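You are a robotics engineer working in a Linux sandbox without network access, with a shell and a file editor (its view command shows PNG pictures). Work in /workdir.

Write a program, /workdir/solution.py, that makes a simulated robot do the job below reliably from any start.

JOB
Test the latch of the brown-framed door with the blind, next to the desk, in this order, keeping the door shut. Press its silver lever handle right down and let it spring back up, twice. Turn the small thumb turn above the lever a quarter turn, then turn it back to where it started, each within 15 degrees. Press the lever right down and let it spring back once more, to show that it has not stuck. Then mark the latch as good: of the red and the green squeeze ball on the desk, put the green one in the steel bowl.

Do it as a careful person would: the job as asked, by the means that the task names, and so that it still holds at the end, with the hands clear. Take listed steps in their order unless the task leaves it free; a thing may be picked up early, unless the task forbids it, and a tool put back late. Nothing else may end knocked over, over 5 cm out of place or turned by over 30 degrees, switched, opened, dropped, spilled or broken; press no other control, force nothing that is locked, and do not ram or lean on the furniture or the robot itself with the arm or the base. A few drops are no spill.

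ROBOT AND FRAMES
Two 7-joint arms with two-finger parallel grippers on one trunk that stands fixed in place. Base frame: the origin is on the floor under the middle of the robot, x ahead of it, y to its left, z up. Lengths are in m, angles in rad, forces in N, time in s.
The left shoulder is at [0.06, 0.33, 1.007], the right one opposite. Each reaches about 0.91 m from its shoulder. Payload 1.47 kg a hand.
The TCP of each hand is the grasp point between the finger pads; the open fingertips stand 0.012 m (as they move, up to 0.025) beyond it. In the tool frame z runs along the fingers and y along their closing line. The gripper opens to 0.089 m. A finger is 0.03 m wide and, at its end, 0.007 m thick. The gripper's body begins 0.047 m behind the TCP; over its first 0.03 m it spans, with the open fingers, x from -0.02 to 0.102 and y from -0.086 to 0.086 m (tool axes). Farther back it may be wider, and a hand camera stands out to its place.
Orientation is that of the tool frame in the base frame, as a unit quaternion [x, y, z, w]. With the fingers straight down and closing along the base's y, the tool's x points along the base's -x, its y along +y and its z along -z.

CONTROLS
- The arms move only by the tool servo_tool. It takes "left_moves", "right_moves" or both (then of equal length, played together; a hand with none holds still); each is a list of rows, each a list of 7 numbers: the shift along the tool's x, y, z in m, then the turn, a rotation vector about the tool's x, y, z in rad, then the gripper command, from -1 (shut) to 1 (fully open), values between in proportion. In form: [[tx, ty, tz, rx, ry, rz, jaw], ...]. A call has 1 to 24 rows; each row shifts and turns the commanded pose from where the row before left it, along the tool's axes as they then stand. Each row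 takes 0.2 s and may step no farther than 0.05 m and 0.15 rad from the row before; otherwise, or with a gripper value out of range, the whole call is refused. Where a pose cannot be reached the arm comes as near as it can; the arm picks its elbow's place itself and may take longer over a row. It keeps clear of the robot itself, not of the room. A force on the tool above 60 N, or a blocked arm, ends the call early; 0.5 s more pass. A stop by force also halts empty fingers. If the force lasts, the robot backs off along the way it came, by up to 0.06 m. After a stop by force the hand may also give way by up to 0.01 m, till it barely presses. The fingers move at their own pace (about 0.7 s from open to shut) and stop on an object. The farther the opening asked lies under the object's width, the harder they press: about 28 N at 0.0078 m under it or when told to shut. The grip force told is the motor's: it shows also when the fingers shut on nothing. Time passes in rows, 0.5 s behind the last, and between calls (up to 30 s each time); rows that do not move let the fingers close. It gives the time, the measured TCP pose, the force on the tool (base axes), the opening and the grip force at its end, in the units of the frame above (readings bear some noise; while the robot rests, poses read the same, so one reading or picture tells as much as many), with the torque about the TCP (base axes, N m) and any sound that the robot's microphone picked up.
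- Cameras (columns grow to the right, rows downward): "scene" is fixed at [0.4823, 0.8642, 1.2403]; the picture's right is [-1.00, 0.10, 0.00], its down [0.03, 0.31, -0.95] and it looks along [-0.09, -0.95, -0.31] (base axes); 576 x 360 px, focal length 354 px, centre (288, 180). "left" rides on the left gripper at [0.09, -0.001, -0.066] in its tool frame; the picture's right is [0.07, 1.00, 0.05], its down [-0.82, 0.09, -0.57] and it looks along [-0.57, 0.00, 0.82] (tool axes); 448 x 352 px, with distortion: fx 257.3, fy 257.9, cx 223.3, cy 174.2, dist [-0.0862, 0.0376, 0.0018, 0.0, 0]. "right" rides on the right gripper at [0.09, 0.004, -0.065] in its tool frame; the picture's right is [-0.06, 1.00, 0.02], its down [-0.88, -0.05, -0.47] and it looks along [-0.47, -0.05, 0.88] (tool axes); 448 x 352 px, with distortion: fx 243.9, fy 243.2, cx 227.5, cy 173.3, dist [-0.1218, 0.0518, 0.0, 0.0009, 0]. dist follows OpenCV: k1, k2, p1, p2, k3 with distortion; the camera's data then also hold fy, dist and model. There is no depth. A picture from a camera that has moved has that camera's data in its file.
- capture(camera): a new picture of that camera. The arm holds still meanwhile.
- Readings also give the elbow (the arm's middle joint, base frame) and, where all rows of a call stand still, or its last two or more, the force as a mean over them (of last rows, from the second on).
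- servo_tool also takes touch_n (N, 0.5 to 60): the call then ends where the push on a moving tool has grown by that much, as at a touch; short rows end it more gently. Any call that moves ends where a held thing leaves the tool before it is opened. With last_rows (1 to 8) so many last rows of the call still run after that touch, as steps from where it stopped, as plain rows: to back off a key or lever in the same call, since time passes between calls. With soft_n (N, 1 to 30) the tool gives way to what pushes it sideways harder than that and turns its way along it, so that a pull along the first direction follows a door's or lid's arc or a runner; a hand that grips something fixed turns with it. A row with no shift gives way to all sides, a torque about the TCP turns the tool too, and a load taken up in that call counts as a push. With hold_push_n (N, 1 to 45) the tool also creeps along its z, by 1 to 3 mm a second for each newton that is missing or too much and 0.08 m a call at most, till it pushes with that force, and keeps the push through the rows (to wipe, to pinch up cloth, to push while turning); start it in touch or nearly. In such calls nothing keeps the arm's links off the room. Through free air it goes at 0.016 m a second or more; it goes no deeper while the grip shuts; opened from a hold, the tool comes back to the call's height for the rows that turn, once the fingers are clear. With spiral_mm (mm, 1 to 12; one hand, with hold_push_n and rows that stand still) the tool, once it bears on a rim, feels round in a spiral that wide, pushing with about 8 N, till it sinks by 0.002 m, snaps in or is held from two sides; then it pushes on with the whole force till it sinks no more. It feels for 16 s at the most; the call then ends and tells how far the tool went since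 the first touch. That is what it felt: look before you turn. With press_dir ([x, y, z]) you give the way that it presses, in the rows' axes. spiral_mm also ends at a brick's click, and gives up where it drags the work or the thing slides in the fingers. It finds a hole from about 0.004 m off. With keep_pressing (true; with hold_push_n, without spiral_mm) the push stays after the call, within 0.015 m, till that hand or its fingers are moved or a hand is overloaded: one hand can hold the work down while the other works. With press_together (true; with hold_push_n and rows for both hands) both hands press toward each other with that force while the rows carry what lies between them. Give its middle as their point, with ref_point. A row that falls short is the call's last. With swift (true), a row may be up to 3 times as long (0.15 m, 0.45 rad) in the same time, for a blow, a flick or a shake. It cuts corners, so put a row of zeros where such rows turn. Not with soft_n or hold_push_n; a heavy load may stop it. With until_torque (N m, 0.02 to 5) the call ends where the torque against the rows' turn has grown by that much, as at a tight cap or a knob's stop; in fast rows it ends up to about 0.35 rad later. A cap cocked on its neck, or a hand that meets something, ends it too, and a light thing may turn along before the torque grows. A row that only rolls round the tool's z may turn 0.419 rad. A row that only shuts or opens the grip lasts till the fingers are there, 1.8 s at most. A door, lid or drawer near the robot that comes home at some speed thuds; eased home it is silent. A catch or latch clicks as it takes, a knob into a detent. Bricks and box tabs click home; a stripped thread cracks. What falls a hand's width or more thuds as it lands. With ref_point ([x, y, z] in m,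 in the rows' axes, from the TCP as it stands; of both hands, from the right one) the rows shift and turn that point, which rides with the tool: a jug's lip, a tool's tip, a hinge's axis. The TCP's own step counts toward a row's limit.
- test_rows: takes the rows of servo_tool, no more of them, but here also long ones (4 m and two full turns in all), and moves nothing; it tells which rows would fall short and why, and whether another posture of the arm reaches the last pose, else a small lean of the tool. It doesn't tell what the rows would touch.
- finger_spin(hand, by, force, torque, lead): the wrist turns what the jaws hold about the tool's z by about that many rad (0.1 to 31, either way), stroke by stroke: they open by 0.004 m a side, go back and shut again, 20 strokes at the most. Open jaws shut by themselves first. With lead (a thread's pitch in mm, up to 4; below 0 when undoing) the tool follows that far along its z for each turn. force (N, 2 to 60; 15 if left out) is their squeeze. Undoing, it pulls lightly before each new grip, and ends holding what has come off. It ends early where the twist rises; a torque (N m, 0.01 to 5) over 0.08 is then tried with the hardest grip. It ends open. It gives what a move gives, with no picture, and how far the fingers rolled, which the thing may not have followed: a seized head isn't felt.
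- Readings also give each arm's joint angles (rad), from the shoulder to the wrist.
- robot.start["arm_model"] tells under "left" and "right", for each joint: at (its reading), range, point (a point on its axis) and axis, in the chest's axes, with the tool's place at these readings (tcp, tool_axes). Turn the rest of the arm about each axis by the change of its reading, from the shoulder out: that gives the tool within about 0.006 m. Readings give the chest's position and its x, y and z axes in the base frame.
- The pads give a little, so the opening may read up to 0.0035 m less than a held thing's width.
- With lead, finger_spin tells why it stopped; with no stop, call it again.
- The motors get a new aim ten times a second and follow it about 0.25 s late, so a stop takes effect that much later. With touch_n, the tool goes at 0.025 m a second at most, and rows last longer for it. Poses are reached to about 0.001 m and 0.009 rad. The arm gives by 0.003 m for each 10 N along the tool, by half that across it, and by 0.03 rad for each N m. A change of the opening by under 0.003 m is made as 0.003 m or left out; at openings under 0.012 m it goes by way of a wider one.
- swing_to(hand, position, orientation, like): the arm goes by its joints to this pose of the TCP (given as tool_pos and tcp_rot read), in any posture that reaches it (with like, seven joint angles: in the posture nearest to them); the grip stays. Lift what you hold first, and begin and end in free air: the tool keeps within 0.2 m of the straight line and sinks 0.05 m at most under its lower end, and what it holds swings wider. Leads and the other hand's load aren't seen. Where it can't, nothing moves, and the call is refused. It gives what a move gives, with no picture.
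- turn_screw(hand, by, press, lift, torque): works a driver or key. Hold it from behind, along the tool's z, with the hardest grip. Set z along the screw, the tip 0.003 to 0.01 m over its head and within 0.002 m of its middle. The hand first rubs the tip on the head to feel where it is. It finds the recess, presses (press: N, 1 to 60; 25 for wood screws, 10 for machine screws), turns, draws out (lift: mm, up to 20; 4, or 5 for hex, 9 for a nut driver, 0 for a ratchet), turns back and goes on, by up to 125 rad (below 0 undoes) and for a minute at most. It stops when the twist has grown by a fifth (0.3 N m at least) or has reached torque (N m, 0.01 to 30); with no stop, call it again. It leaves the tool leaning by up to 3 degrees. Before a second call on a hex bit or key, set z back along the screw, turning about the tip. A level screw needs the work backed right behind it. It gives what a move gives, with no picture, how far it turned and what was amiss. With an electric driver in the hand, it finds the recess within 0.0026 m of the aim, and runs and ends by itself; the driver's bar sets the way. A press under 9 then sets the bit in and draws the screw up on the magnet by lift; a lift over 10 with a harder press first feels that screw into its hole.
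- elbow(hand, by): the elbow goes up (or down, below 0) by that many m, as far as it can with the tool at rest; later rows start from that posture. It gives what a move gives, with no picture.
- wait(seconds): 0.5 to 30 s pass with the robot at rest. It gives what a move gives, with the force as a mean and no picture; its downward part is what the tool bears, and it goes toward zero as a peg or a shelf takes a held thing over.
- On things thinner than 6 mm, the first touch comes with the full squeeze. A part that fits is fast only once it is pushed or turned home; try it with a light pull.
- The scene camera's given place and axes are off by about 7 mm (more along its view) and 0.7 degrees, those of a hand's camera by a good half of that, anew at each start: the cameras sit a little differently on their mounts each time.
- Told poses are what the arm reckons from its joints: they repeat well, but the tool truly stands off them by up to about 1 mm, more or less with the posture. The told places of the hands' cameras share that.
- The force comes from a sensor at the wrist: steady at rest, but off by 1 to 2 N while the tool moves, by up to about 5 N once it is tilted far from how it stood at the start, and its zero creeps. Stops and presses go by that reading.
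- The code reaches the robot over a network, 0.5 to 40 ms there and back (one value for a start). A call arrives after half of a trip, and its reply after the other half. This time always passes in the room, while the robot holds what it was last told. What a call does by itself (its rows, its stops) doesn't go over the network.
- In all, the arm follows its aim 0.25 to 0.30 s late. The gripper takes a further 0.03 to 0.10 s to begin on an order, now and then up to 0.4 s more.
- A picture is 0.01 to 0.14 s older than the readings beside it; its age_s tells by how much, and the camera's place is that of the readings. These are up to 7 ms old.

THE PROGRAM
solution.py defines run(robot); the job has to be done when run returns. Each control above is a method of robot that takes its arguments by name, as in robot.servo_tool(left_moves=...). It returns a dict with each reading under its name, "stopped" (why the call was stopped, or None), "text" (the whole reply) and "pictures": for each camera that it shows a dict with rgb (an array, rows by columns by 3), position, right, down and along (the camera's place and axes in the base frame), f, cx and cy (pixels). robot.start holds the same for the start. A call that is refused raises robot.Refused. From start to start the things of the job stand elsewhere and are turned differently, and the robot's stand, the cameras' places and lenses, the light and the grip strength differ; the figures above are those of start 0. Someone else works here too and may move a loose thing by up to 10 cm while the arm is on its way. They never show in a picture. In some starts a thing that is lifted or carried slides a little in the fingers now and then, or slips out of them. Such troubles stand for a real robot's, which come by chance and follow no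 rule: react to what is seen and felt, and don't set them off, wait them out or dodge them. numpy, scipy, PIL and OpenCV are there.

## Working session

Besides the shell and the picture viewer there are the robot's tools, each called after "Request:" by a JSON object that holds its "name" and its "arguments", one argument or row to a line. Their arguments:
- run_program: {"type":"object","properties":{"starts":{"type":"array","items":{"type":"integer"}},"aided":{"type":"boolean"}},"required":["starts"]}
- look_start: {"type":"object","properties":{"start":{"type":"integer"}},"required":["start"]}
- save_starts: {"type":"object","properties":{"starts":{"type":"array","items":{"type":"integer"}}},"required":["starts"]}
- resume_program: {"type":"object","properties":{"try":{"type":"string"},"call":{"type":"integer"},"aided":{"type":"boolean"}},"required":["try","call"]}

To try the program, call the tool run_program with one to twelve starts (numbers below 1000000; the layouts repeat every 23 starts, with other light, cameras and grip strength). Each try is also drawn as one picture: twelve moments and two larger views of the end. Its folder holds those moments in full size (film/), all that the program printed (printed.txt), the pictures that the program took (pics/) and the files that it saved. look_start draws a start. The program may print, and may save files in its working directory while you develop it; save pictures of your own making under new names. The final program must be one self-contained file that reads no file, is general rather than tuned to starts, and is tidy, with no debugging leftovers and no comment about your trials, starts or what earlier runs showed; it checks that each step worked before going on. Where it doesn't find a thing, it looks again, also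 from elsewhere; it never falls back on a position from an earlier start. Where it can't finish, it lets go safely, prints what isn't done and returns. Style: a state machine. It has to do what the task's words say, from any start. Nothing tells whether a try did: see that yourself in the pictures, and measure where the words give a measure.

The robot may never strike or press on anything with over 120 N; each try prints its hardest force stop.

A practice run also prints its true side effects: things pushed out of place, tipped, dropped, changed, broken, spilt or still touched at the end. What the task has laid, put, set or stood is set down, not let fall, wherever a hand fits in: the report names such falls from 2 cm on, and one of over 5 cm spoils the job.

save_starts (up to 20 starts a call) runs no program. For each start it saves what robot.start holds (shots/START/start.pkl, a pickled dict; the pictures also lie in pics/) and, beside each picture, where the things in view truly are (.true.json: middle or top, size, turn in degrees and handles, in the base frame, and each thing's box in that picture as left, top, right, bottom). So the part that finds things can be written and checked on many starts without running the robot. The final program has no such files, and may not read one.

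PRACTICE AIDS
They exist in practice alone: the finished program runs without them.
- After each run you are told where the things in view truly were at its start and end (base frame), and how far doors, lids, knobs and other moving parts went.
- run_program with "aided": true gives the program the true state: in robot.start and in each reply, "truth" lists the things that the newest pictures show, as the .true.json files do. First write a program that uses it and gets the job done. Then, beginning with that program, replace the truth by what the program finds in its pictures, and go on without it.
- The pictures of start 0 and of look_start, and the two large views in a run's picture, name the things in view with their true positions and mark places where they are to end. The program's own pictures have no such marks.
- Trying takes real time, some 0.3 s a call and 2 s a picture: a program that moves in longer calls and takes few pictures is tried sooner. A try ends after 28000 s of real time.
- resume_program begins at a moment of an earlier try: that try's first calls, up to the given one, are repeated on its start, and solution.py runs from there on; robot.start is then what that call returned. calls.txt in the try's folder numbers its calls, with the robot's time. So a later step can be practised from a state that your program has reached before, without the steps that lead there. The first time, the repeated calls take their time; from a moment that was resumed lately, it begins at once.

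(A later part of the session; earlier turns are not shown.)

```bash
cd /workdir && sed -n 420,850p solution.py
```

```text
        pixels = self.project(points)
        image = self.grey if image is None else image
        return ndimage.map_coordinates(image, [pixels[..., 1], pixels[..., 0]], order=1, cval=outside)

    def remounted(self, correction):
        """This view with its camera shifted and turned (six numbers, in the camera's own axes)."""
        view = copy.copy(self)
        view.position = self.position + self.axes @ correction[:3]
        view.axes = self.axes @ Rotation.from_rotvec(correction[3:]).as_matrix()
        return view


# A thing as one camera sees it: it lies at origin + direction * ratio * size.
Sighting = namedtuple("Sighting", "origin direction ratio")
Thing = namedtuple("Thing", "centre size")


def sighting_of(view, centre, size):
    return Sighting(view.position, unit(centre - view.position), np.linalg.norm(centre - view.position) / size)


def at_size(sighting, size):
    return Thing(sighting.origin + sighting.direction * sighting.ratio * size, size)


def at_height(sighting, z):
    return sighting.origin + sighting.direction * (z - sighting.origin[2]) / min(sighting.direction[2], -0.01)


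def locate(sightings, size, size_spread=0.15):
    """The thing that best explains the sightings, given its rough size, and the worst misfit in spreads."""
    rows, targets = [np.array([[0, 0, 0, 1 / (size * size_spread)]])], [[1 / size_spread]]
    for origin, direction, ratio in sightings:
        along = np.outer(direction, direction)
        weight = (np.eye(3) - along) / (0.002 + 0.01 * ratio * size) + along / (0.06 * ratio * size)
        rows.append(weight @ np.column_stack([np.eye(3), -ratio * direction]))
        targets.append(weight @ origin)
    rows, targets = np.vstack(rows), np.concatenate(targets)
    solution = np.linalg.lstsq(rows, targets, rcond=None)[0]
    return Thing(solution[:3], solution[3]), np.abs(rows @ solution - targets).max()


def triangulate(sightings, size):
    """The thing on which most sightings agree, from directions far enough apart, or None."""
    sightings = [s for s in sightings if s is not None][-8:]
    for count in range(len(sightings), 1, -1):
        fits = [locate(group, size) for group in itertools.combinations(sightings, count)
                if min(a.direction @ b.direction for a in group for b in group) < np.cos(0.15)]
        thing, misfit = min(fits, key=lambda fit: fit[1], default=(None, np.inf))
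        if misfit < 2.5:
            return thing
    return None


# ---------------------------------------------------------------- seeing the latch

ROSE_SPACING = 0.07                  # rough distance between the two round plates, refined from the pictures
ROSE_RADII = np.array([0.34, 0.41])  # of the thumb turn's plate and the lever's, as parts of the latch's size


class Latch:
    """The door's fittings: centre is the face of the thumb turn's plate, yaw the way into the door."""

    def __init__(self, centre, yaw, spacing, size):
        self.centre, self.yaw, self.spacing, self.size = np.array(centre), yaw, spacing, size
        self.inward = heading(yaw)
        self.right = np.cross(self.inward, UP)
        self.blade_front = self.centre - 0.37 * size * self.inward
        self.lever_pivot = self.centre - spacing * UP - 0.69 * size * self.inward
        self.lever_length = 1.7 * size
        self.lever_radius = 0.12 * size

    def spoke(self, angle):
        """Directions in the door's plane, clockwise from its right."""
        return np.multiply.outer(np.cos(angle), self.right) - np.multiply.outer(np.sin(angle), UP)


def bright_spots(view, count=30):
    """Pixel and radius of the spots that stand out most from a darker ground."""
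    image = np.log(view.grey + 5)
    radii = 3.5 * 1.3 ** np.arange(10)
    stack = []
    for radius in radii:
        smooth = cv2.GaussianBlur(image, (0, 0), 0.35 * radius)
        around = [ndimage.shift(smooth, np.round(1.6 * radius * heading(a)[:2]), order=0, mode="nearest")
                  for a in np.arange(10) * np.pi / 5]
        stack.append(cv2.GaussianBlur(image, (0, 0), 0.55 * radius) - np.sort(around, axis=0)[3:8].mean(0))
    stack = np.array(stack)
    peaks = np.argwhere((stack == ndimage.maximum_filter(stack, (3, 7, 7))) & (stack > 0.1))
    peaks = peaks[np.argsort(-stack[tuple(peaks.T)])[:count]]
    return [(np.array([column, row]), radii[level]) for level, row, column in peaks]


def rose_contrast(view, poses, size=ROSE_SPACING, unseen=5.0):
    """For rows (x, y, z, yaw): how clearly two bright plates stand there, one over the other, on a dark stile.

    Parts of the stile that lie outside the picture count with the log brightness given as unseen.
    """
    ring = np.array([heading(a)[:2] for a in (np.arange(12) + 0.5) * np.pi / 6])
    plates = [((0, 0), ROSE_RADII[0]), ((0, -1), ROSE_RADII[1])]
    stile = [(side, height) for side in (-0.3, 0.3) for height in (-2.6, -2.2, -1.8, 0.6, 0.8, 1.0)]
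    pattern = np.array([middle + part * radius * ring for part in (0.75, 1.3) for middle, radius in plates] + [stile])
    right = np.column_stack([np.sin(poses[:, 3]), -np.cos(poses[:, 3]), np.zeros(len(poses))])
    offsets = pattern[..., :1] * right[:, None, None] + pattern[..., 1:] * UP
    values = np.log(view.sample(poses[:, None, None, :3] + size * offsets) + 5)
    bright = np.sort(np.nan_to_num(values[:, :2], nan=2.0), axis=2)[..., :6].mean(2)
    dark = np.sort(np.nan_to_num(values[:, 2:], nan=unseen), axis=2)[..., 4:11].mean(2)
    return bright.min(1) - dark.max(1)


def sight_latch(view):
    """Where a picture shows the thumb turn's plate, or None."""
    rng = np.random.default_rng(0)
    best, best_score = None, 0.25
    for pixel, radius in bright_spots(view):
        ray = view.rays(pixel)
        across = axes_from(ray, UP + 1e-3)
        for drop in (0, 1):
            distance = view.focal[0] * ROSE_RADII[drop] * ROSE_SPACING / radius
            pose = np.append(view.position + distance * ray + drop * ROSE_SPACING * UP, np.arctan2(ray[1], ray[0]))
            facing = pose[3]
            for spread, needed in ((1.0, -0.1), (0.5, 0.05), (0.25, 0.15), (0.12, 0.15)):
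                shifts = rng.normal(0, spread, (150, 3)) * [0.006, 0.006, 0.25 * distance] @ across.T
                poses = np.vstack([pose, pose + np.column_stack([shifts, rng.normal(0, 0.6 * spread, 150)])])
                poses[:, 3] = np.clip(poses[:, 3], facing - 1.1, facing + 1.1)
                scores = rose_contrast(view, poses)
                pose, score = poses[scores.argmax()], scores.max()
                if score < needed:
                    break
            if score > best_score:
                best, best_score = pose, score
    return None if best is None else sighting_of(view, best[:3], ROSE_SPACING)


def search_latch(views, rough):
    """The latch near the rough one that all the views together show best, or None."""
    best, best_score = rough, -np.inf
    for step, count, scales in ((0.007, 6, (0.92, 1, 1.08)), (0.002, 3, (0.96, 1, 1.04))):
        grid = step * np.array(list(itertools.product(range(-count, count + 1), repeat=3)))
        poses = np.column_stack([best.centre + grid, np.full(len(grid), rough.yaw)])
        for size in best.size * np.array(scales):
            scores = np.maximum([rose_contrast(view, poses, size, unseen=3.3) for view in views], -0.3).mean(0)
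            if scores.max() > best_score:
                best, best_score = Latch(poses[scores.argmax(), :3], rough.yaw, size, size), scores.max()
    return best if best_score > 0.12 else None


def door_yaw(views, centre):
    """The way into the door, from the level edges on it (slats, rails, lever), or None if too few show."""
    yaws = np.radians(np.arange(-110, 70, 0.25))
    inward = np.array([heading(yaw) for yaw in yaws])
    right = np.cross(inward, UP)
    votes = np.zeros(len(yaws))
    for view in views:
        image = np.clip(110 * np.log(view.grey / 25 + 1), 0, 255)
        image = np.clip(128 + 3 * (image - cv2.GaussianBlur(image, (0, 0), 6)), 0, 255).astype(np.uint8)
        lines = cv2.createLineSegmentDetector().detect(image)[0]
        if lines is None:
            continue
        ends = lines.reshape(-1, 2, 2)
        length = np.linalg.norm(ends[:, 0] - ends[:, 1], axis=1)[:, None]
        a, b = view.rays(ends[:, 0]), view.rays(ends[:, 1])
        normal, middle = unit(np.cross(a, b)), unit(a + b)
        distance = inward @ (centre - view.position) / np.maximum(middle @ inward.T, 1e-3)
        sideways = right @ (view.position - centre) + distance * (middle @ right.T)
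        height = view.position[2] + distance * middle[:, 2:]
        on_door = (distance > 0) & (sideways > 0) & (sideways < 0.6) & (height > -0.1) & (length > 15)
        skew = (normal @ right.T) / np.sqrt(1.01 - (middle @ right.T) ** 2)
        telling = np.minimum(1, 3 * np.abs(middle[:, 2:])) * (np.abs(normal[:, 2:]) > 0.05)
        votes += (on_door * telling * length * np.exp(-0.5 * (skew / 0.015) ** 2)).sum(0)
    return yaws[votes.argmax()] if votes.max() > 150 else None


def trace_roses(view, latch, height_ratio, reach):
    """Rays (camera axes) to the rims of the two plates, looked for near where the latch has them."""
    angles = np.arange(48) * np.pi / 24
    parts = np.linspace(1 - reach, 1 + reach, 41)
    spokes = latch.spoke(angles) * [1, 1, height_ratio]
    rims = []
    for plate, radius in enumerate(ROSE_RADII * latch.size):
        points = latch.centre - plate * latch.spacing * UP + radius * parts[:, None] * spokes[:, None]
        values = view.sample(points)
        ceiling = np.median(np.nan_to_num(values[:, :8]))
        fall = np.nan_to_num(-ndimage.gaussian_filter1d(np.minimum(values, 1.2 * ceiling), 1.5, axis=1, order=1))
        at = fall.argmax(1)
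        good = (at > 1) & (at < 39) & (values[:, -1] < 0.75 * ceiling) & (fall.max(1) > 0.4 * np.median(fall.max(1)))
        rims.append(unit(points[good, at[good]] - view.position) @ view.axes)
    return rims


def fit_latch(views, rough):
    """Fit the latch to one hand's close views, together with the error in that camera's mounting.

    Gives the latch and the camera's correction, or None if the plates do not fit the pictures.
    """
    def misfit(x, rims, yaw):
        latch, errors = Latch(x[:3], *x[3:6]), []
        for view, pair in zip(views, rims):
            view = view.remounted(x[7:])
            for plate, local in enumerate(pair):
                rays = local @ view.axes.T
                distance = (latch.centre - view.position) @ latch.inward / (rays @ latch.inward)
                offset = view.position + distance[:, None] * rays - latch.centre + plate * latch.spacing * UP
                radius = np.hypot(offset @ latch.right, offset[:, 2] / x[6])
                errors.append((radius - ROSE_RADII[plate] * latch.size) * view.focal[0] / distance)
        pixels = np.concatenate(errors)
        softened = np.sign(pixels) * np.sqrt(np.log1p((pixels / 0.7) ** 2)) * 0.5
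        priors = [(x[3] - yaw) / 0.005, (x[4] / x[5] - 1) / 0.1, (x[6] - 1) / 0.08, *x[7:10] / 0.003, *x[10:] / 0.005]
        return np.concatenate([softened, priors]), pixels

    x = np.array([*rough.centre, rough.yaw, rough.spacing, rough.size, 1, 0, 0, 0, 0, 0, 0])
    for reach in (0.45, 0.35, 0.25, 0.18, 0.18):
        corrected = [view.remounted(x[7:]) for view in views]
        yaw = door_yaw(corrected, x[:3])
        if yaw is None or abs(yaw - rough.yaw) > 0.15:
            yaw = rough.yaw
        rims = [trace_roses(view, Latch(x[:3], *x[3:6]), x[6], reach) for view in corrected]
        x = optimize.least_squares(lambda x: misfit(x, rims, yaw)[0], x, x_scale=0.01, max_nfev=30).x
    fitting = np.abs(misfit(x, rims, yaw)[1]) < 1.0
    if fitting.sum() < 30 * len(views) or not 0.6 < x[5] / ROSE_SPACING < 1.4:
        return None
    return Latch(x[:3], *x[3:6]), x[7:]


def bar_angle(views, latch, centre, span, half_width, angles):
    """Of the angles (clockwise from the door's right), the one along which a bar's long edges run."""
    along = np.linspace(*span, 21)[:, None, None] * latch.spoke(angles)[:, None, None]
    across = np.linspace(-half_width, half_width, 31)[:, None] * latch.spoke(angles + np.pi / 2)[:, None, None]
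    scores = np.zeros(len(angles))
    for view in views:
        slope = np.nan_to_num(np.diff(np.log(view.sample(centre + along + across) + 20), axis=2))
        scores += (np.median(slope, axis=1) ** 2).sum(1)
    return angles[ndimage.gaussian_filter1d(scores, 1.5).argmax()]


def blade_angle(views, latch):
    """How far the thumb turn's blade stands clockwise from upright."""
    half, angles = 0.2 * latch.size, np.radians(np.arange(45, 225))
    return bar_angle(views, latch, latch.blade_front, (-half, half), half / 2, angles) - np.pi / 2


def lever_angle(views, latch):
    """How far the lever hangs below level, judged where it passes in front of the dark stile."""
    span = (0.3 * latch.size, 0.7 * latch.size)
    return bar_angle(views, latch, latch.lever_pivot, span, 1.7 * latch.lever_radius, np.radians(np.arange(-20, 60)))


# ---------------------------------------------------------------- seeing the balls and the bowl

RED, GREEN = 0, 1
BALL_RADIUS, BOWL_RADIUS, BOWL_HEIGHT = 0.03, 0.063, 0.053  # rough sizes, refined from the pictures


def colourfulness(view, channel):
    """How far one colour channel stands above the other two, from about 0 for grey to 1."""
    rgb = cv2.GaussianBlur(view.rgb, (0, 0), 0.8)
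    return (rgb[..., channel] - np.delete(rgb, channel, axis=2).max(2)) / (rgb[..., channel] + 25)


def sight_ball(view, channel):
    """Where a picture shows the red or the green ball, or None. Part of its outline may be hidden."""
    strength = colourfulness(view, channel)
    peak = ndimage.minimum_filter(strength, 7).max()
    if peak < (0.4 if channel == RED else 0.2):
        return None
    mask = cv2.morphologyEx((strength > 0.5 * peak).astype(np.uint8), cv2.MORPH_OPEN, np.ones((5, 5)))
    outline = max(cv2.findContours(mask, cv2.RETR_EXTERNAL, cv2.CHAIN_APPROX_NONE)[0], key=cv2.contourArea)[:, 0]
    outline = outline[((outline > 1) & (outline < np.array(mask.shape[::-1]) - 2)).all(1)]
    if len(outline) < 30:
        return None
    rays = view.rays(outline)
    trios = rays[np.random.default_rng(0).integers(len(rays), size=(200, 3))]
    axes = np.cross(trios[:, 1] - trios[:, 0], trios[:, 2] - trios[:, 0]) + 1e-12
    axes = unit(axes) * np.sign(axes @ rays[0])[:, None]
    radii = np.arccos(np.clip((axes * trios[:, 0]).sum(1), -1, 1))[:, None]
    tolerance = 0.04 * np.linalg.norm(rays.std(0)) + 0.7 / view.focal[0]
    on_cone = (np.abs(np.arccos(np.clip(axes @ rays.T, -1, 1)) - radii) < tolerance) & (radii < 0.5)
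    rays = rays[on_cone[on_cone.sum(1).argmax()]]
    if len(rays) < 25:
        return None
    cone = np.linalg.lstsq(rays, np.ones(len(rays)), rcond=None)[0]
    angle = np.arccos(min(1 / np.linalg.norm(cone), 1)) + 0.5 / view.focal[0]
    if len(rays) < 2.2 * angle * view.focal[0]:
        return None
    return Sighting(view.position, unit(cone), 1 / np.sin(angle))


def sight_bowl(view, near, reach, radii=np.arange(0.048, 0.08, 0.002), ball_held=False, needed=0.45):
    """Where a picture shows the bowl's rim, within reach of a point at about the rim's height, or None."""
    cell, border = 0.002, 50
    steps = cell * np.arange(-int(reach / cell) - border, int(reach / cell) + border + 1)
    plane = near + np.stack(np.broadcast_arrays(steps[:, None], steps, 0.0), axis=-1)
    ball = ball_held & (colourfulness(view, GREEN) > 0.2)  # so close by, its outline would pass for a rim
    hidden = view.sample(plane, cv2.dilate(ball.astype(np.float32), np.ones((7, 7))), outside=1.0)
    image = np.log(view.sample(plane, outside=0.0) + 20)
    slope = ndimage.gaussian_filter(image, 0.8, order=(1, 0)) + 1j * ndimage.gaussian_filter(image, 0.8, order=(0, 1))
    edges = slope ** 2 / (np.abs(slope) ** 2 + 0.03 ** 2) * (ndimage.maximum_filter(hidden, 5) < 0.5)

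    offset = np.add.outer(np.arange(-border, border + 1), 1j * np.arange(-border, border + 1)) + 1e-9
    scores = []
    for radius in radii:
        ring = np.exp(-0.5 * ((np.abs(offset) - radius / cell) / 0.6) ** 2)
        kernel = ring * np.conj(offset / np.abs(offset)) ** 2 / ring.sum()
        scores.append(signal.fftconvolve(edges, kernel, "same").real)
    scores = np.array(scores) * (box_distance(plane * [1, 1, 0], *TRUNK_PLATE) > 0.05)
    scores *= np.linalg.norm(plane - near, axis=-1) < reach
    if scores.max() < needed:
        return None
    top = ndimage.label(scores > 0.85 * scores.max())[0]
    level, row, column = np.nonzero(top == top.flat[scores.argmax()])
    weights = scores[level, row, column] - 0.85 * scores.max()
    return sighting_of(view, np.average(plane[row, column], 0, weights), np.average(radii[level], 0, weights))


# ---------------------------------------------------------------- driving the robot

class Body:
    """The robot, its latest readings, and the pose and opening that each hand was last told."""

    def __init__(self, robot):
        self.robot = robot
        self.readings = dict(robot.start)
        self.arms = {hand: Arm(hand, robot.start) for hand in HANDS}
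        self.aim = {hand: self.pose(hand) for hand in HANDS}
        self.aim_unsure = dict.fromkeys(HANDS, False)
        self.jaw = dict.fromkeys(HANDS, 1.0)
        self.first_views = {name: View(picture) for name, picture in robot.start["pictures"].items()}
        self.mounts = {}
        for hand, (position, axes) in self.aim.items():
            view = self.first_views[hand]
            self.mounts[hand] = axes.T @ (view.position - position), axes_from(axes.T @ view.axes[:, 2], [1, 0, 0])

    def read(self, hand, name):
        return np.array(self.readings[f"{hand}_{name}"], float)

    def pose(self, hand):
        return self.read(hand, "tool_pos"), Rotation.from_quat(self.read(hand, "tcp_rot")).as_matrix()

    def joints(self, hand):
        return self.read(hand, "joint angles")

    def look(self, camera):
        return View(self.robot.capture(camera=camera)["pictures"][camera])

    def looking_pose(self, hand, eye, target, roll, dip):
        """The tool pose that puts the hand's camera at the eye, with the target by dip over the picture's middle."""
        offset, camera_axes = self.mounts[hand]
        axes = axes_from(target - eye, UP) @ turn(UP, roll) @ turn([0, 1, 0], -dip) @ camera_axes.T
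        return eye - axes @ offset, axes

    def _rows(self, hand, track):
        """The rows that lead from each pose of the track to the next, as an argument for the robot."""
        steps = [[*r0.T @ (p1 - p0), *rotvec(r0.T @ r1)] for (p0, r0), (p1, r1) in zip(track, track[1:])]
        return {f"{hand}_moves": [[*map(float, step), self.jaw[hand]] for step in steps]}

    def _servo(self, hand, track, **stops):
        self.readings.update(self.robot.servo_tool(**self._rows(hand, track), **stops))
        if self.readings["stopped"]:
            self.aim[hand], self.aim_unsure[hand] = self.pose(hand), True
        return self.readings["stopped"]

    def would_meet_other_arm(self, hand, poses):
        """Whether the robot would stop the hand short of the poses to keep its arms apart."""
        return "other arm" in self.robot.test_rows(**self._rows(hand, [self.aim[hand], *poses]))["text"]

    def grip(self, hand, opening):
        """Drive the fingers to an opening and give the opening that they reach."""
        self.jaw[hand] = float(np.clip(2 * opening / FULL_OPENING - 1, -1, 1))
        self._servo(hand, [(np.zeros(3), np.eye(3))] * 5)
        self.arms[hand].set_opening(self.read(hand, "opening"))
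        return float(self.read(hand, "opening"))

    def set_fingers(self, hand, opening):
        """Bring empty fingers to an opening, unless they have it."""
        if abs(self.read(hand, "opening") - opening) > 0.003:
            self.grip(hand, opening)

    def push(self, hand, poses, speed=0.1, spin=0.6, **stops):
        """Lead the tool through the poses, whatever it meets. Gives why it stopped early, or None."""
        track = [self.aim[hand], *in_steps([self.aim[hand], *poses], 0.2 * speed, 0.2 * spin)]
        for first in range(0, len(track) - 1, 24):
            stopped = self._servo(hand, track[first:first + 25], **stops)
            if stopped:
                return stopped
        self.aim[hand] = track[-1]
        return None

    def move(self, hand, poses, speed=0.1):
        """Lead the tool through free air, and check that it arrives.

        After a stop under load the robot's aim differs from the pose that it tells, so make up what is missing.
        """
        self.push(hand, poses, speed)
        for _ in range(3):
            self.aim_unsure[hand] &= np.linalg.norm(self.pose(hand)[0] - poses[-1][0]) > 0.003
            if self.aim_unsure[hand] and not self.readings["stopped"]:
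                self.aim[hand] = self.pose(hand)
                self.push(hand, poses[-1:], speed)
        self._check_arrival(hand, poses[-1][0])

    def _check_arrival(self, hand, position):
        stopped = self.readings["stopped"]
        if stopped or np.linalg.norm(self.pose(hand)[0] - position) > 0.01:
            self.aim[hand], self.aim_unsure[hand] = self.pose(hand), True
            raise Trouble(f"the {hand} arm was {stopped}") if stopped else NoWay(f"the {hand} hand fell short")

    def shift(self, hand, offset, speed=0.1):
        position, axes = self.aim[hand]
        self.move(hand, [(position + offset, axes)], speed)

    def swing(self, hand, posture):
        """Go toward a nearby posture: by the servo if that leads there too, else by the joints."""
        arm, now = self.arms[hand], self.joints(hand)
        poses = list(zip(*arm.tool(np.linspace(now, posture, int(np.abs(posture - now).max() / 0.1) + 2))))[1:]
        served = functools.reduce(lambda q, pose: arm.solve(*pose, q)[0], poses, now[None])
        if np.linalg.norm(served - posture) < 0.08 and arm.ease(np.array([now, posture])).min() > 0.45:
            return self.move(hand, poses, 0.15)
        position, axes = poses[-1]
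        try:
            self.readings.update(self.robot.swing_to(hand=hand, position=position.tolist(), like=posture.tolist(),
                                                     orientation=Rotation.from_matrix(axes).as_quat().tolist()))
        except self.robot.Refused:
            return self.move(hand, poses)
        self.aim[hand] = position, axes
        self._check_arrival(hand, position)


# ---------------------------------------------------------------- ways to do the steps

QUARTER = np.pi / 2
ROLLS = np.arange(-5, 7) * np.pi / 6
```

```bash
cd /workdir && sed -n 850,1200p solution.py
```

```text
ROLLS = np.arange(-5, 7) * np.pi / 6
BALL_DEPTH = 0.012  # the middle of a held ball lies this far beyond the TCP
HOVER = 0.13        # a hand looks at what it is to take, or has left, from this far back


def latch_view_ways(latch):
    """Close looks with the camera over, beside and off the plates, so that its own error shows too."""
    ways = []
    for (side, side_cost), (back, back_cost), (yaw, yaw_cost) in itertools.product(
            ((1, 0), (-1, 0.6)), ((0.135, 0), (0.115, 0.2)), ((0, 0), (-0.35, 0.1), (0.35, 0.3))):
        axes = turn(UP, yaw) @ turn(latch.right, -0.1 * side) @ axes_from(latch.inward, side * UP)
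        middle = latch.centre - 0.01 * UP - back * axes[:, 2]
        poses = [(middle, axes), (middle + 0.06 * latch.right, axes), (middle - 0.01 * UP, axes @ turn(UP, QUARTER)),
                 (middle - 0.04 * latch.right, axes @ turn(UP, 0.4))]
        ways.append(Way(side_cost + back_cost + yaw_cost, poses))
    return ways


def on_lever(latch, angle, axes):
    """The pose in which the shut fingers lie with their edge near the lever's end and it is down by the angle.

    Fingers that come at a slant stay farther out, so that their joints do not catch on the lever.
    """
    contact = 0.89 * latch.lever_length * latch.spoke(angle) + latch.lever_radius * latch.spoke(angle - QUARTER)
    fingers = latch.lever_pivot + contact + FINGER_HALF_WIDTH * UP + FINGER_THICKNESS * latch.right
    return backed((fingers, axes), 0.007 + 0.018 * abs(axes[:, 1] @ latch.inward))


def angle_under_fingers(latch, pose):
    """How far down the lever is when the fingers lie on it in this pose."""
    return min(np.arange(-0.2, 1.4, 0.005), key=lambda a: np.linalg.norm(on_lever(latch, a, pose[1])[0] - pose[0]))


def lever_ways(latch):
    """Wait over the lever, then go down with it. Fingers that come from the left or below press the door shut."""
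    ways = []
    for (yaw, yaw_cost), (pitch, pitch_cost) in itertools.product(
            ((0, 0), (-0.22, 0.1), (-0.42, 0.25), (-0.51, 0.55), (-0.6, 0.9), (0.2, 0.5)),
            ((0, 0), (0.15, 0.25), (-0.15, 0.35))):
        axes = turn(UP, yaw) @ turn(latch.right, pitch) @ axes_from(latch.inward, UP)
        arc = [on_lever(latch, angle, axes) for angle in (0, 0.4, 0.85)]
        ways.append(Way(yaw_cost + pitch_cost, [backed(raised(arc[0], 0.028), 0.02), raised(arc[0], 0.018), *arc]))
    return ways


def feeling_ways(latch):
    """Wait before the lever, touch its front with the shut fingertips, and go on as for a press."""
    ways = []
    for penalty, poses in lever_ways(latch):
        axes = poses[0][1]
        stand_off = latch.lever_radius + FINGER_THICKNESS * abs(axes[:, 1] @ latch.inward)
        tips = latch.lever_pivot + 0.6 * latch.lever_length * latch.right - stand_off * latch.inward
        touch = backed((tips, axes), FINGER_TIP)
        ways.append(Way(penalty, [backed(touch, 0.022), touch, *poses]))
    return ways


def thumb_ways(latch, blade, angle):
    """Wait before the thumb turn, go in on its blade as it stands, and turn it clockwise by the angle."""
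    ways = []
    for (side, side_cost), (back, back_cost) in itertools.product(((1, 0), (-1, 0.2)), ((0.1, 0), (0.082, 0.15))):
        axes = turn(latch.inward, blade) @ axes_from(latch.inward, side * UP)
        hold = latch.centre - (FINGER_TIP + 0.004) * latch.inward
        poses = [(latch.centre - back * latch.inward, axes), (hold, axes), (hold, axes @ turn(UP, angle))]
        ways.append(Way(side_cost + back_cost, poses))
    return ways


def followed_by(ways, later):
    """The ways going on through the later poses, so that one posture serves for all."""
    return [Way(way.penalty, way.poses + later) for way in ways]


def second_choice(ways):
    return [Way(way.penalty + 0.6, way.poses) for way in ways]


def over_desk(shoulder, point, tilt, roll):
    """The pose that holds a ball at the point from above, the fingers leaning away from the shoulder by tilt."""
    away = unit((point - shoulder) * [1, 1, 0])
    axes = axes_from(np.sin(tilt) * away - np.cos(tilt) * UP, -away) @ turn(UP, roll)
    return point - BALL_DEPTH * axes[:, 2], axes


def backed(pose, distance):
    return pose[0] - distance * pose[1][:, 2], pose[1]


def raised(pose, height):
    return pose[0] + height * UP, pose[1]


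def bowl_distance(points, bowl):
    return np.linalg.norm(np.maximum([level_distance(points, bowl.centre) - bowl.size,
                                      points[..., 2] - bowl.centre[2]], 0), axis=0)


def hand_gap(pose, distance, with_fingers):
    """The least gap between the open hand in a pose and things whose distance is given as a function."""
    spheres = [(c, r) for a, b, r in HAND_CAPSULES[:4] for c in beads(a, b, r)]
    if with_fingers:
        spheres += [((x, y, z), 0.008) for x in (-0.009, 0.009) for y in (-0.051, 0.051) for z in (-0.04, -0.02, 0.004)]
    centres, radii = (np.array(column) for column in zip(*spheres))
    return (distance(pose[0] + centres @ pose[1].T) - radii).min()


# ---------------------------------------------------------------- the job

class State(enum.Enum):
    FIND_DOOR = enum.auto()
    MEASURE_LATCH = enum.auto()
    FEEL_LEVER = enum.auto()
    PRESS_LEVER = enum.auto()
    CHECK_LEVER = enum.auto()
    TURN_THUMB = enum.auto()
    RETURN_THUMB = enum.auto()
    LEAVE_DOOR = enum.auto()
    FIND_THINGS = enum.auto()
    PICK_BALL = enum.auto()
    CARRY_BALL = enum.auto()
    SET_BALL_DOWN = enum.auto()
    CHECK_BALL = enum.auto()
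    DONE = enum.auto()


DOOR_STATES = (State.FIND_DOOR, State.MEASURE_LATCH, State.FEEL_LEVER, State.PRESS_LEVER, State.CHECK_LEVER,
               State.TURN_THUMB, State.RETURN_THUMB)
LATCH_TEST = (
    ("first press of the lever", State.PRESS_LEVER),
    ("second press of the lever", State.PRESS_LEVER),
    ("quarter turn of the thumb turn", State.TURN_THUMB),
    ("turning the thumb turn back", State.RETURN_THUMB),
    ("last press of the lever", State.PRESS_LEVER),
)
TRIES_PER_STATE = 5
GREATEST_LAG = 0.0335  # an arm that gives way by more than this at the end of a call counts as blocked
ARM_MARGINS = (0.02, 0.023, 0.026, 0.029)  # room added between the arms; the least that the robot accepts is used
# Places close to the robot from which the left hand looks round for the door, and the headings it looks in.
LOOKOUTS = (((0.29, 0.13, 1.38), -0.9), ((0.29, 0.15, 1.17), -0.9), ((0.2, 0.08, 1.28), -0.4),
            ((0.31, 0.2, 1.28), -1.4), ((0.22, 0.05, 1.14), -0.7), ((0.27, 0.3, 1.33), 0.3),
            ((0.22, 0.05, 1.45), -0.9), ((0.27, 0.36, 1.2), 1.1))
# Places from which it looks at things on the desk: toward its shoulder, to the left, and up from them.
DESK_LOOKOUTS = ((0.2, 0.09, 0.36), (0.16, -0.09, 0.33), (0.08, 0.0, 0.42), (0.28, 0.0, 0.5),
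                 (0.15, 0.2, 0.5), (0.15, -0.2, 0.5))


class Job:
    """The state machine. Each state has a method of its name, which gives the next state or raises Trouble."""

    def __init__(self, robot):
        self.body = Body(robot)
        self.rng = np.random.default_rng(0)
        self.hand = "left"
        self.steps_left = list(LATCH_TEST)
        self.latch = self.correction = None
        self.blade = self.blade_home = None
        self.lever_seen_up = False
        self.ball = self.red_ball = self.bowl = self.over_bowl = None
        self.desk = 0.9
        self.holding = None
        self.setbacks = 0
        self.door_failures = dict.fromkeys(HANDS, 0)
        self.arm_margins = list(ARM_MARGINS)

    def run(self):
        state, failures = State.FIND_DOOR, dict.fromkeys(State, 0)
        while state is not State.DONE:
            try:
                state = getattr(self, state.name.lower())()
            except (Trouble, self.body.robot.Refused) as trouble:
                print(f"{state.name}: {trouble}")
                failures[state] += 1
                self.setbacks = failures[state] - 1
                state = self.recover(state)
                if TRIES_PER_STATE in failures.values():
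                    undone = [name for name, _ in self.steps_left] + ["putting the green ball in the bowl"]
                    print("Not done: " + "; ".join(undone) + ".")
                    return
        print("Done: the latch is tested and the green ball lies in the bowl.")

    def recover(self, state):
        """Get the hand clear after a failed step and say where to go on. After a second failure, start empty-handed."""
        if state in DOOR_STATES:
            self.door_failures[self.hand] += state is not State.FIND_DOOR
            self.back_off_door()
            return State.FIND_DOOR if state in DOOR_STATES[:2] else State.MEASURE_LATCH
        if self.holding and not self.has_ball():
            self.holding = None
        self.over_bowl = None
        self.back_off_desk()
        if self.holding and self.setbacks:
            self.put_ball_back()
            self.back_off_desk()
        return State.FIND_THINGS

    def back_off_door(self):
        if self.latch is None:
            return
        if self.holding:
            self.body.grip(self.hand, 0.03)
            self.holding = None
        position, axes = self.body.pose(self.hand)
        distance = (self.latch.centre - position) @ self.latch.inward
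        if distance < 0.08:
            over_lever = position + max(0, self.latch.lever_pivot[2] + 0.045 - position[2]) * UP
            self.body.push(self.hand, [(over_lever, axes), (over_lever - (0.09 - distance) * self.latch.inward, axes)])

    def back_off_desk(self):
        pose = self.body.pose(self.hand)
        if pose[0][2] < self.desk + 0.15:
            self.body.push(self.hand, [raised(pose, self.desk + 0.16 - pose[0][2])], 0.08)

    # ------------------------------------------------------------ getting about

    def obstacles(self):
        """The room as far as it is known. Where it is not, the arms keep close to the robot."""
        behind = [lambda p: np.maximum(p[..., 2] - 1.0, p[..., 0] + 0.2), lambda p: p[..., 0] + 0.5,
                  lambda p: p[..., 2] - self.desk]
        latch = self.latch
        if latch is None:
            return behind + [lambda p: 0.5 - p[..., 0], lambda p: 0.42 - p @ heading(-0.8)]

        def out(p):
            return (latch.centre - p) @ latch.inward

        def right(p):
            return (p - latch.centre) @ latch.right

        fittings = np.vstack([beads(latch.lever_pivot, latch.lever_pivot + latch.lever_length * latch.right, 0.015),
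                              latch.blade_front + 0.008 * latch.inward])
        return behind + [
            lambda p: out(p) - 0.018,                                    # door, blind and window
            lambda p: np.maximum(out(p) - 0.045, 0.38 - right(p)),       # the blind's wand, on the hinge side
            lambda p: sphere_distance(p, fittings, latch.lever_radius),
            lambda p: np.minimum(0.66 - right(p), right(p) + 1.0),       # side wall, far end of the desk
            lambda p: np.max([p[..., 2] - self.desk - 0.07, 0.25 - p[..., 0], right(p) + 0.28], axis=0),  # on the desk
        ]

    def arm_obstacle(self, hand, postures=None, last_link=7, more_room=0.0):
        """An arm up to a link as an obstacle, in the postures or else as it stands."""
        arm = self.body.arms[hand]
        chosen = arm.link <= last_link
        centres = arm.spheres(self.body.joints(hand)[None] if postures is None else postures)[:, chosen]
        radii = np.tile(arm.radii[chosen], len(centres)) + self.arm_margins[0] + more_room
        return functools.partial(sphere_distance, centres=centres.reshape(-1, 3), radii=radii)

    def planner(self, hand, *more, last_link=7):
        other_arm = self.arm_obstacle(other(hand), last_link=last_link)
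        return Planner(self.body.arms[hand], other_arm, self.obstacles() + list(more), self.rng)

    def plans(self, hand, ways):
        """Plans that take it that the other arm will make room. After setbacks, other ways get their chance."""
        ways = [Way(way.penalty + self.rng.uniform(0, 0.3 * self.setbacks), way.poses) for way in ways]
        return self.planner(hand, last_link=0).plans(ways, self.body.joints(hand))

    def best_plan(self, hand, ways):
        return next(iter(self.plans(hand, ways)), Plan(-np.inf, None, []))

    def travel(self, hand, goals):
        """Swing to the first of the postures to which there is a free path; say whether there was one."""
        planner = self.planner(hand)
        for goal in goals:
            for _ in range(3):
                stations = planner.path(self.body.joints(hand), goal)
                if stations is None:
                    break
                with contextlib.suppress(NoWay):
                    while stations and planner.is_next(self.body.joints(hand), stations[0]):
                        self.body.swing(hand, stations[0])
                        del stations[0]
                if not stations:
                    return True
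        return False

    def make_room(self, hand, postures):
        """Take the other arm out of the way of these postures; say whether it is clear of them."""
        idle = other(hand)
        arm, needed = self.body.arms[idle], self.arm_obstacle(hand, postures, more_room=0.015)

        def gap():
            return (needed(arm.spheres(self.body.joints(idle)[None])[0]) - arm.radii)[arm.link > 1].min()

        if gap() < 0.025:
            self.travel(idle, self.planner(idle, needed).aside(self.body.joints(idle)))
        return gap() > 0

    def reach(self, hand, ways):
        """Go to where the best of the ways begins, in a posture fit for all of it, and give its poses."""
        for plan in self.plans(hand, ways)[:5]:
            if (self.make_room(hand, plan.postures) and self.travel(hand, plan.postures[:1])
                    and self.planner(hand).gets_through(plan.poses, self.body.joints(hand))):
                if len(self.arm_margins) > 1 and self.body.would_meet_other_arm(hand, plan.poses):
                    del self.arm_margins[0]
                    return self.reach(hand, ways)
                return plan.poses
        raise NoWay(f"the {hand} arm has no free way to its next place")

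    def look_from(self, hand, eye, target):
        """The hand's view of the target from the eye, or None if it cannot get there."""
        rolls = ((0, 0), (np.pi, 0), (QUARTER, 0.15), (-QUARTER, 0.15))
        dip = 0.3 if self.holding else 0  # a held ball hides the middle of the picture
        ways = [Way(cost, [self.body.looking_pose(hand, eye, target, roll, dip)]) for roll, cost in rolls]
        try:
            self.reach(hand, ways)
        except NoWay:
            return None
        return self.body.look(hand)

    # ------------------------------------------------------------ the door

    def find_door(self):
        """Look round until several views agree on the latch. The balls in those views give the desk's height."""
        views = list(self.body.first_views.values()) if self.latch is None else []
        sightings = [sight_latch(view) for view in views]
        found, looks = None, 0
        for eye, yaw in LOOKOUTS:
            eye = np.array(eye) + self.rng.uniform(-0.01, 0.01, 3)
            target = found.centre - 0.08 * UP if found else (eye + 0.6 * heading(yaw)) * [1, 1, 0] + 1.05 * UP
            view = self.look_from("left", eye, target)
            if view is None:
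                continue
            looks += 1
            views.append(view)
            sightings.append(sight_latch(view))
            found = triangulate(sightings, ROSE_SPACING)
            inward = door_yaw(views, found.centre) if found and looks > 1 else None
            if inward is not None:
                self.latch = Latch(found.centre, inward, found.size, found.size)
                for colour in (RED, GREEN):
                    ball = triangulate([sight_ball(view, colour) for view in views], BALL_RADIUS)
                    self.desk = ball.centre[2] - ball.size if ball else self.desk
                return State.MEASURE_LATCH
        raise Trouble("the door's lever and thumb turn were not found")

    def door_merit(self, hand, plans):
        """How well an arm suits the door: by its plans, the room that it has to swing in, and how it has fared."""
        merits = np.maximum([plan.merit for plan in plans], -3)
        room = (self.latch.centre - self.body.arms[hand].points[0]) @ self.latch.inward
        return merits.min() + 0.3 * merits.mean() + 0.6 * room - 0.3 * self.door_failures[hand]

    def choose_door_arm(self):
        """Take the arm that suits the door, and bring it before the latch in a posture fit for all work there."""
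        latch = self.latch
        for hand in HANDS:
            self.body.set_fingers(hand, 0)
        looks = latch_view_ways(latch)
        tasks = looks, feeling_ways(latch) + second_choice(lever_ways(latch)), thumb_ways(latch, 0, QUARTER)
        best = {hand: [self.best_plan(hand, ways) for ways in tasks] for hand in HANDS}
        self.hand = max(HANDS, key=lambda hand: self.door_merit(hand, best[hand]))
        _, lever, thumb = best[self.hand]
        poses = self.reach(self.hand, followed_by(looks, lever.poses + thumb.poses) + second_choice(looks))
```

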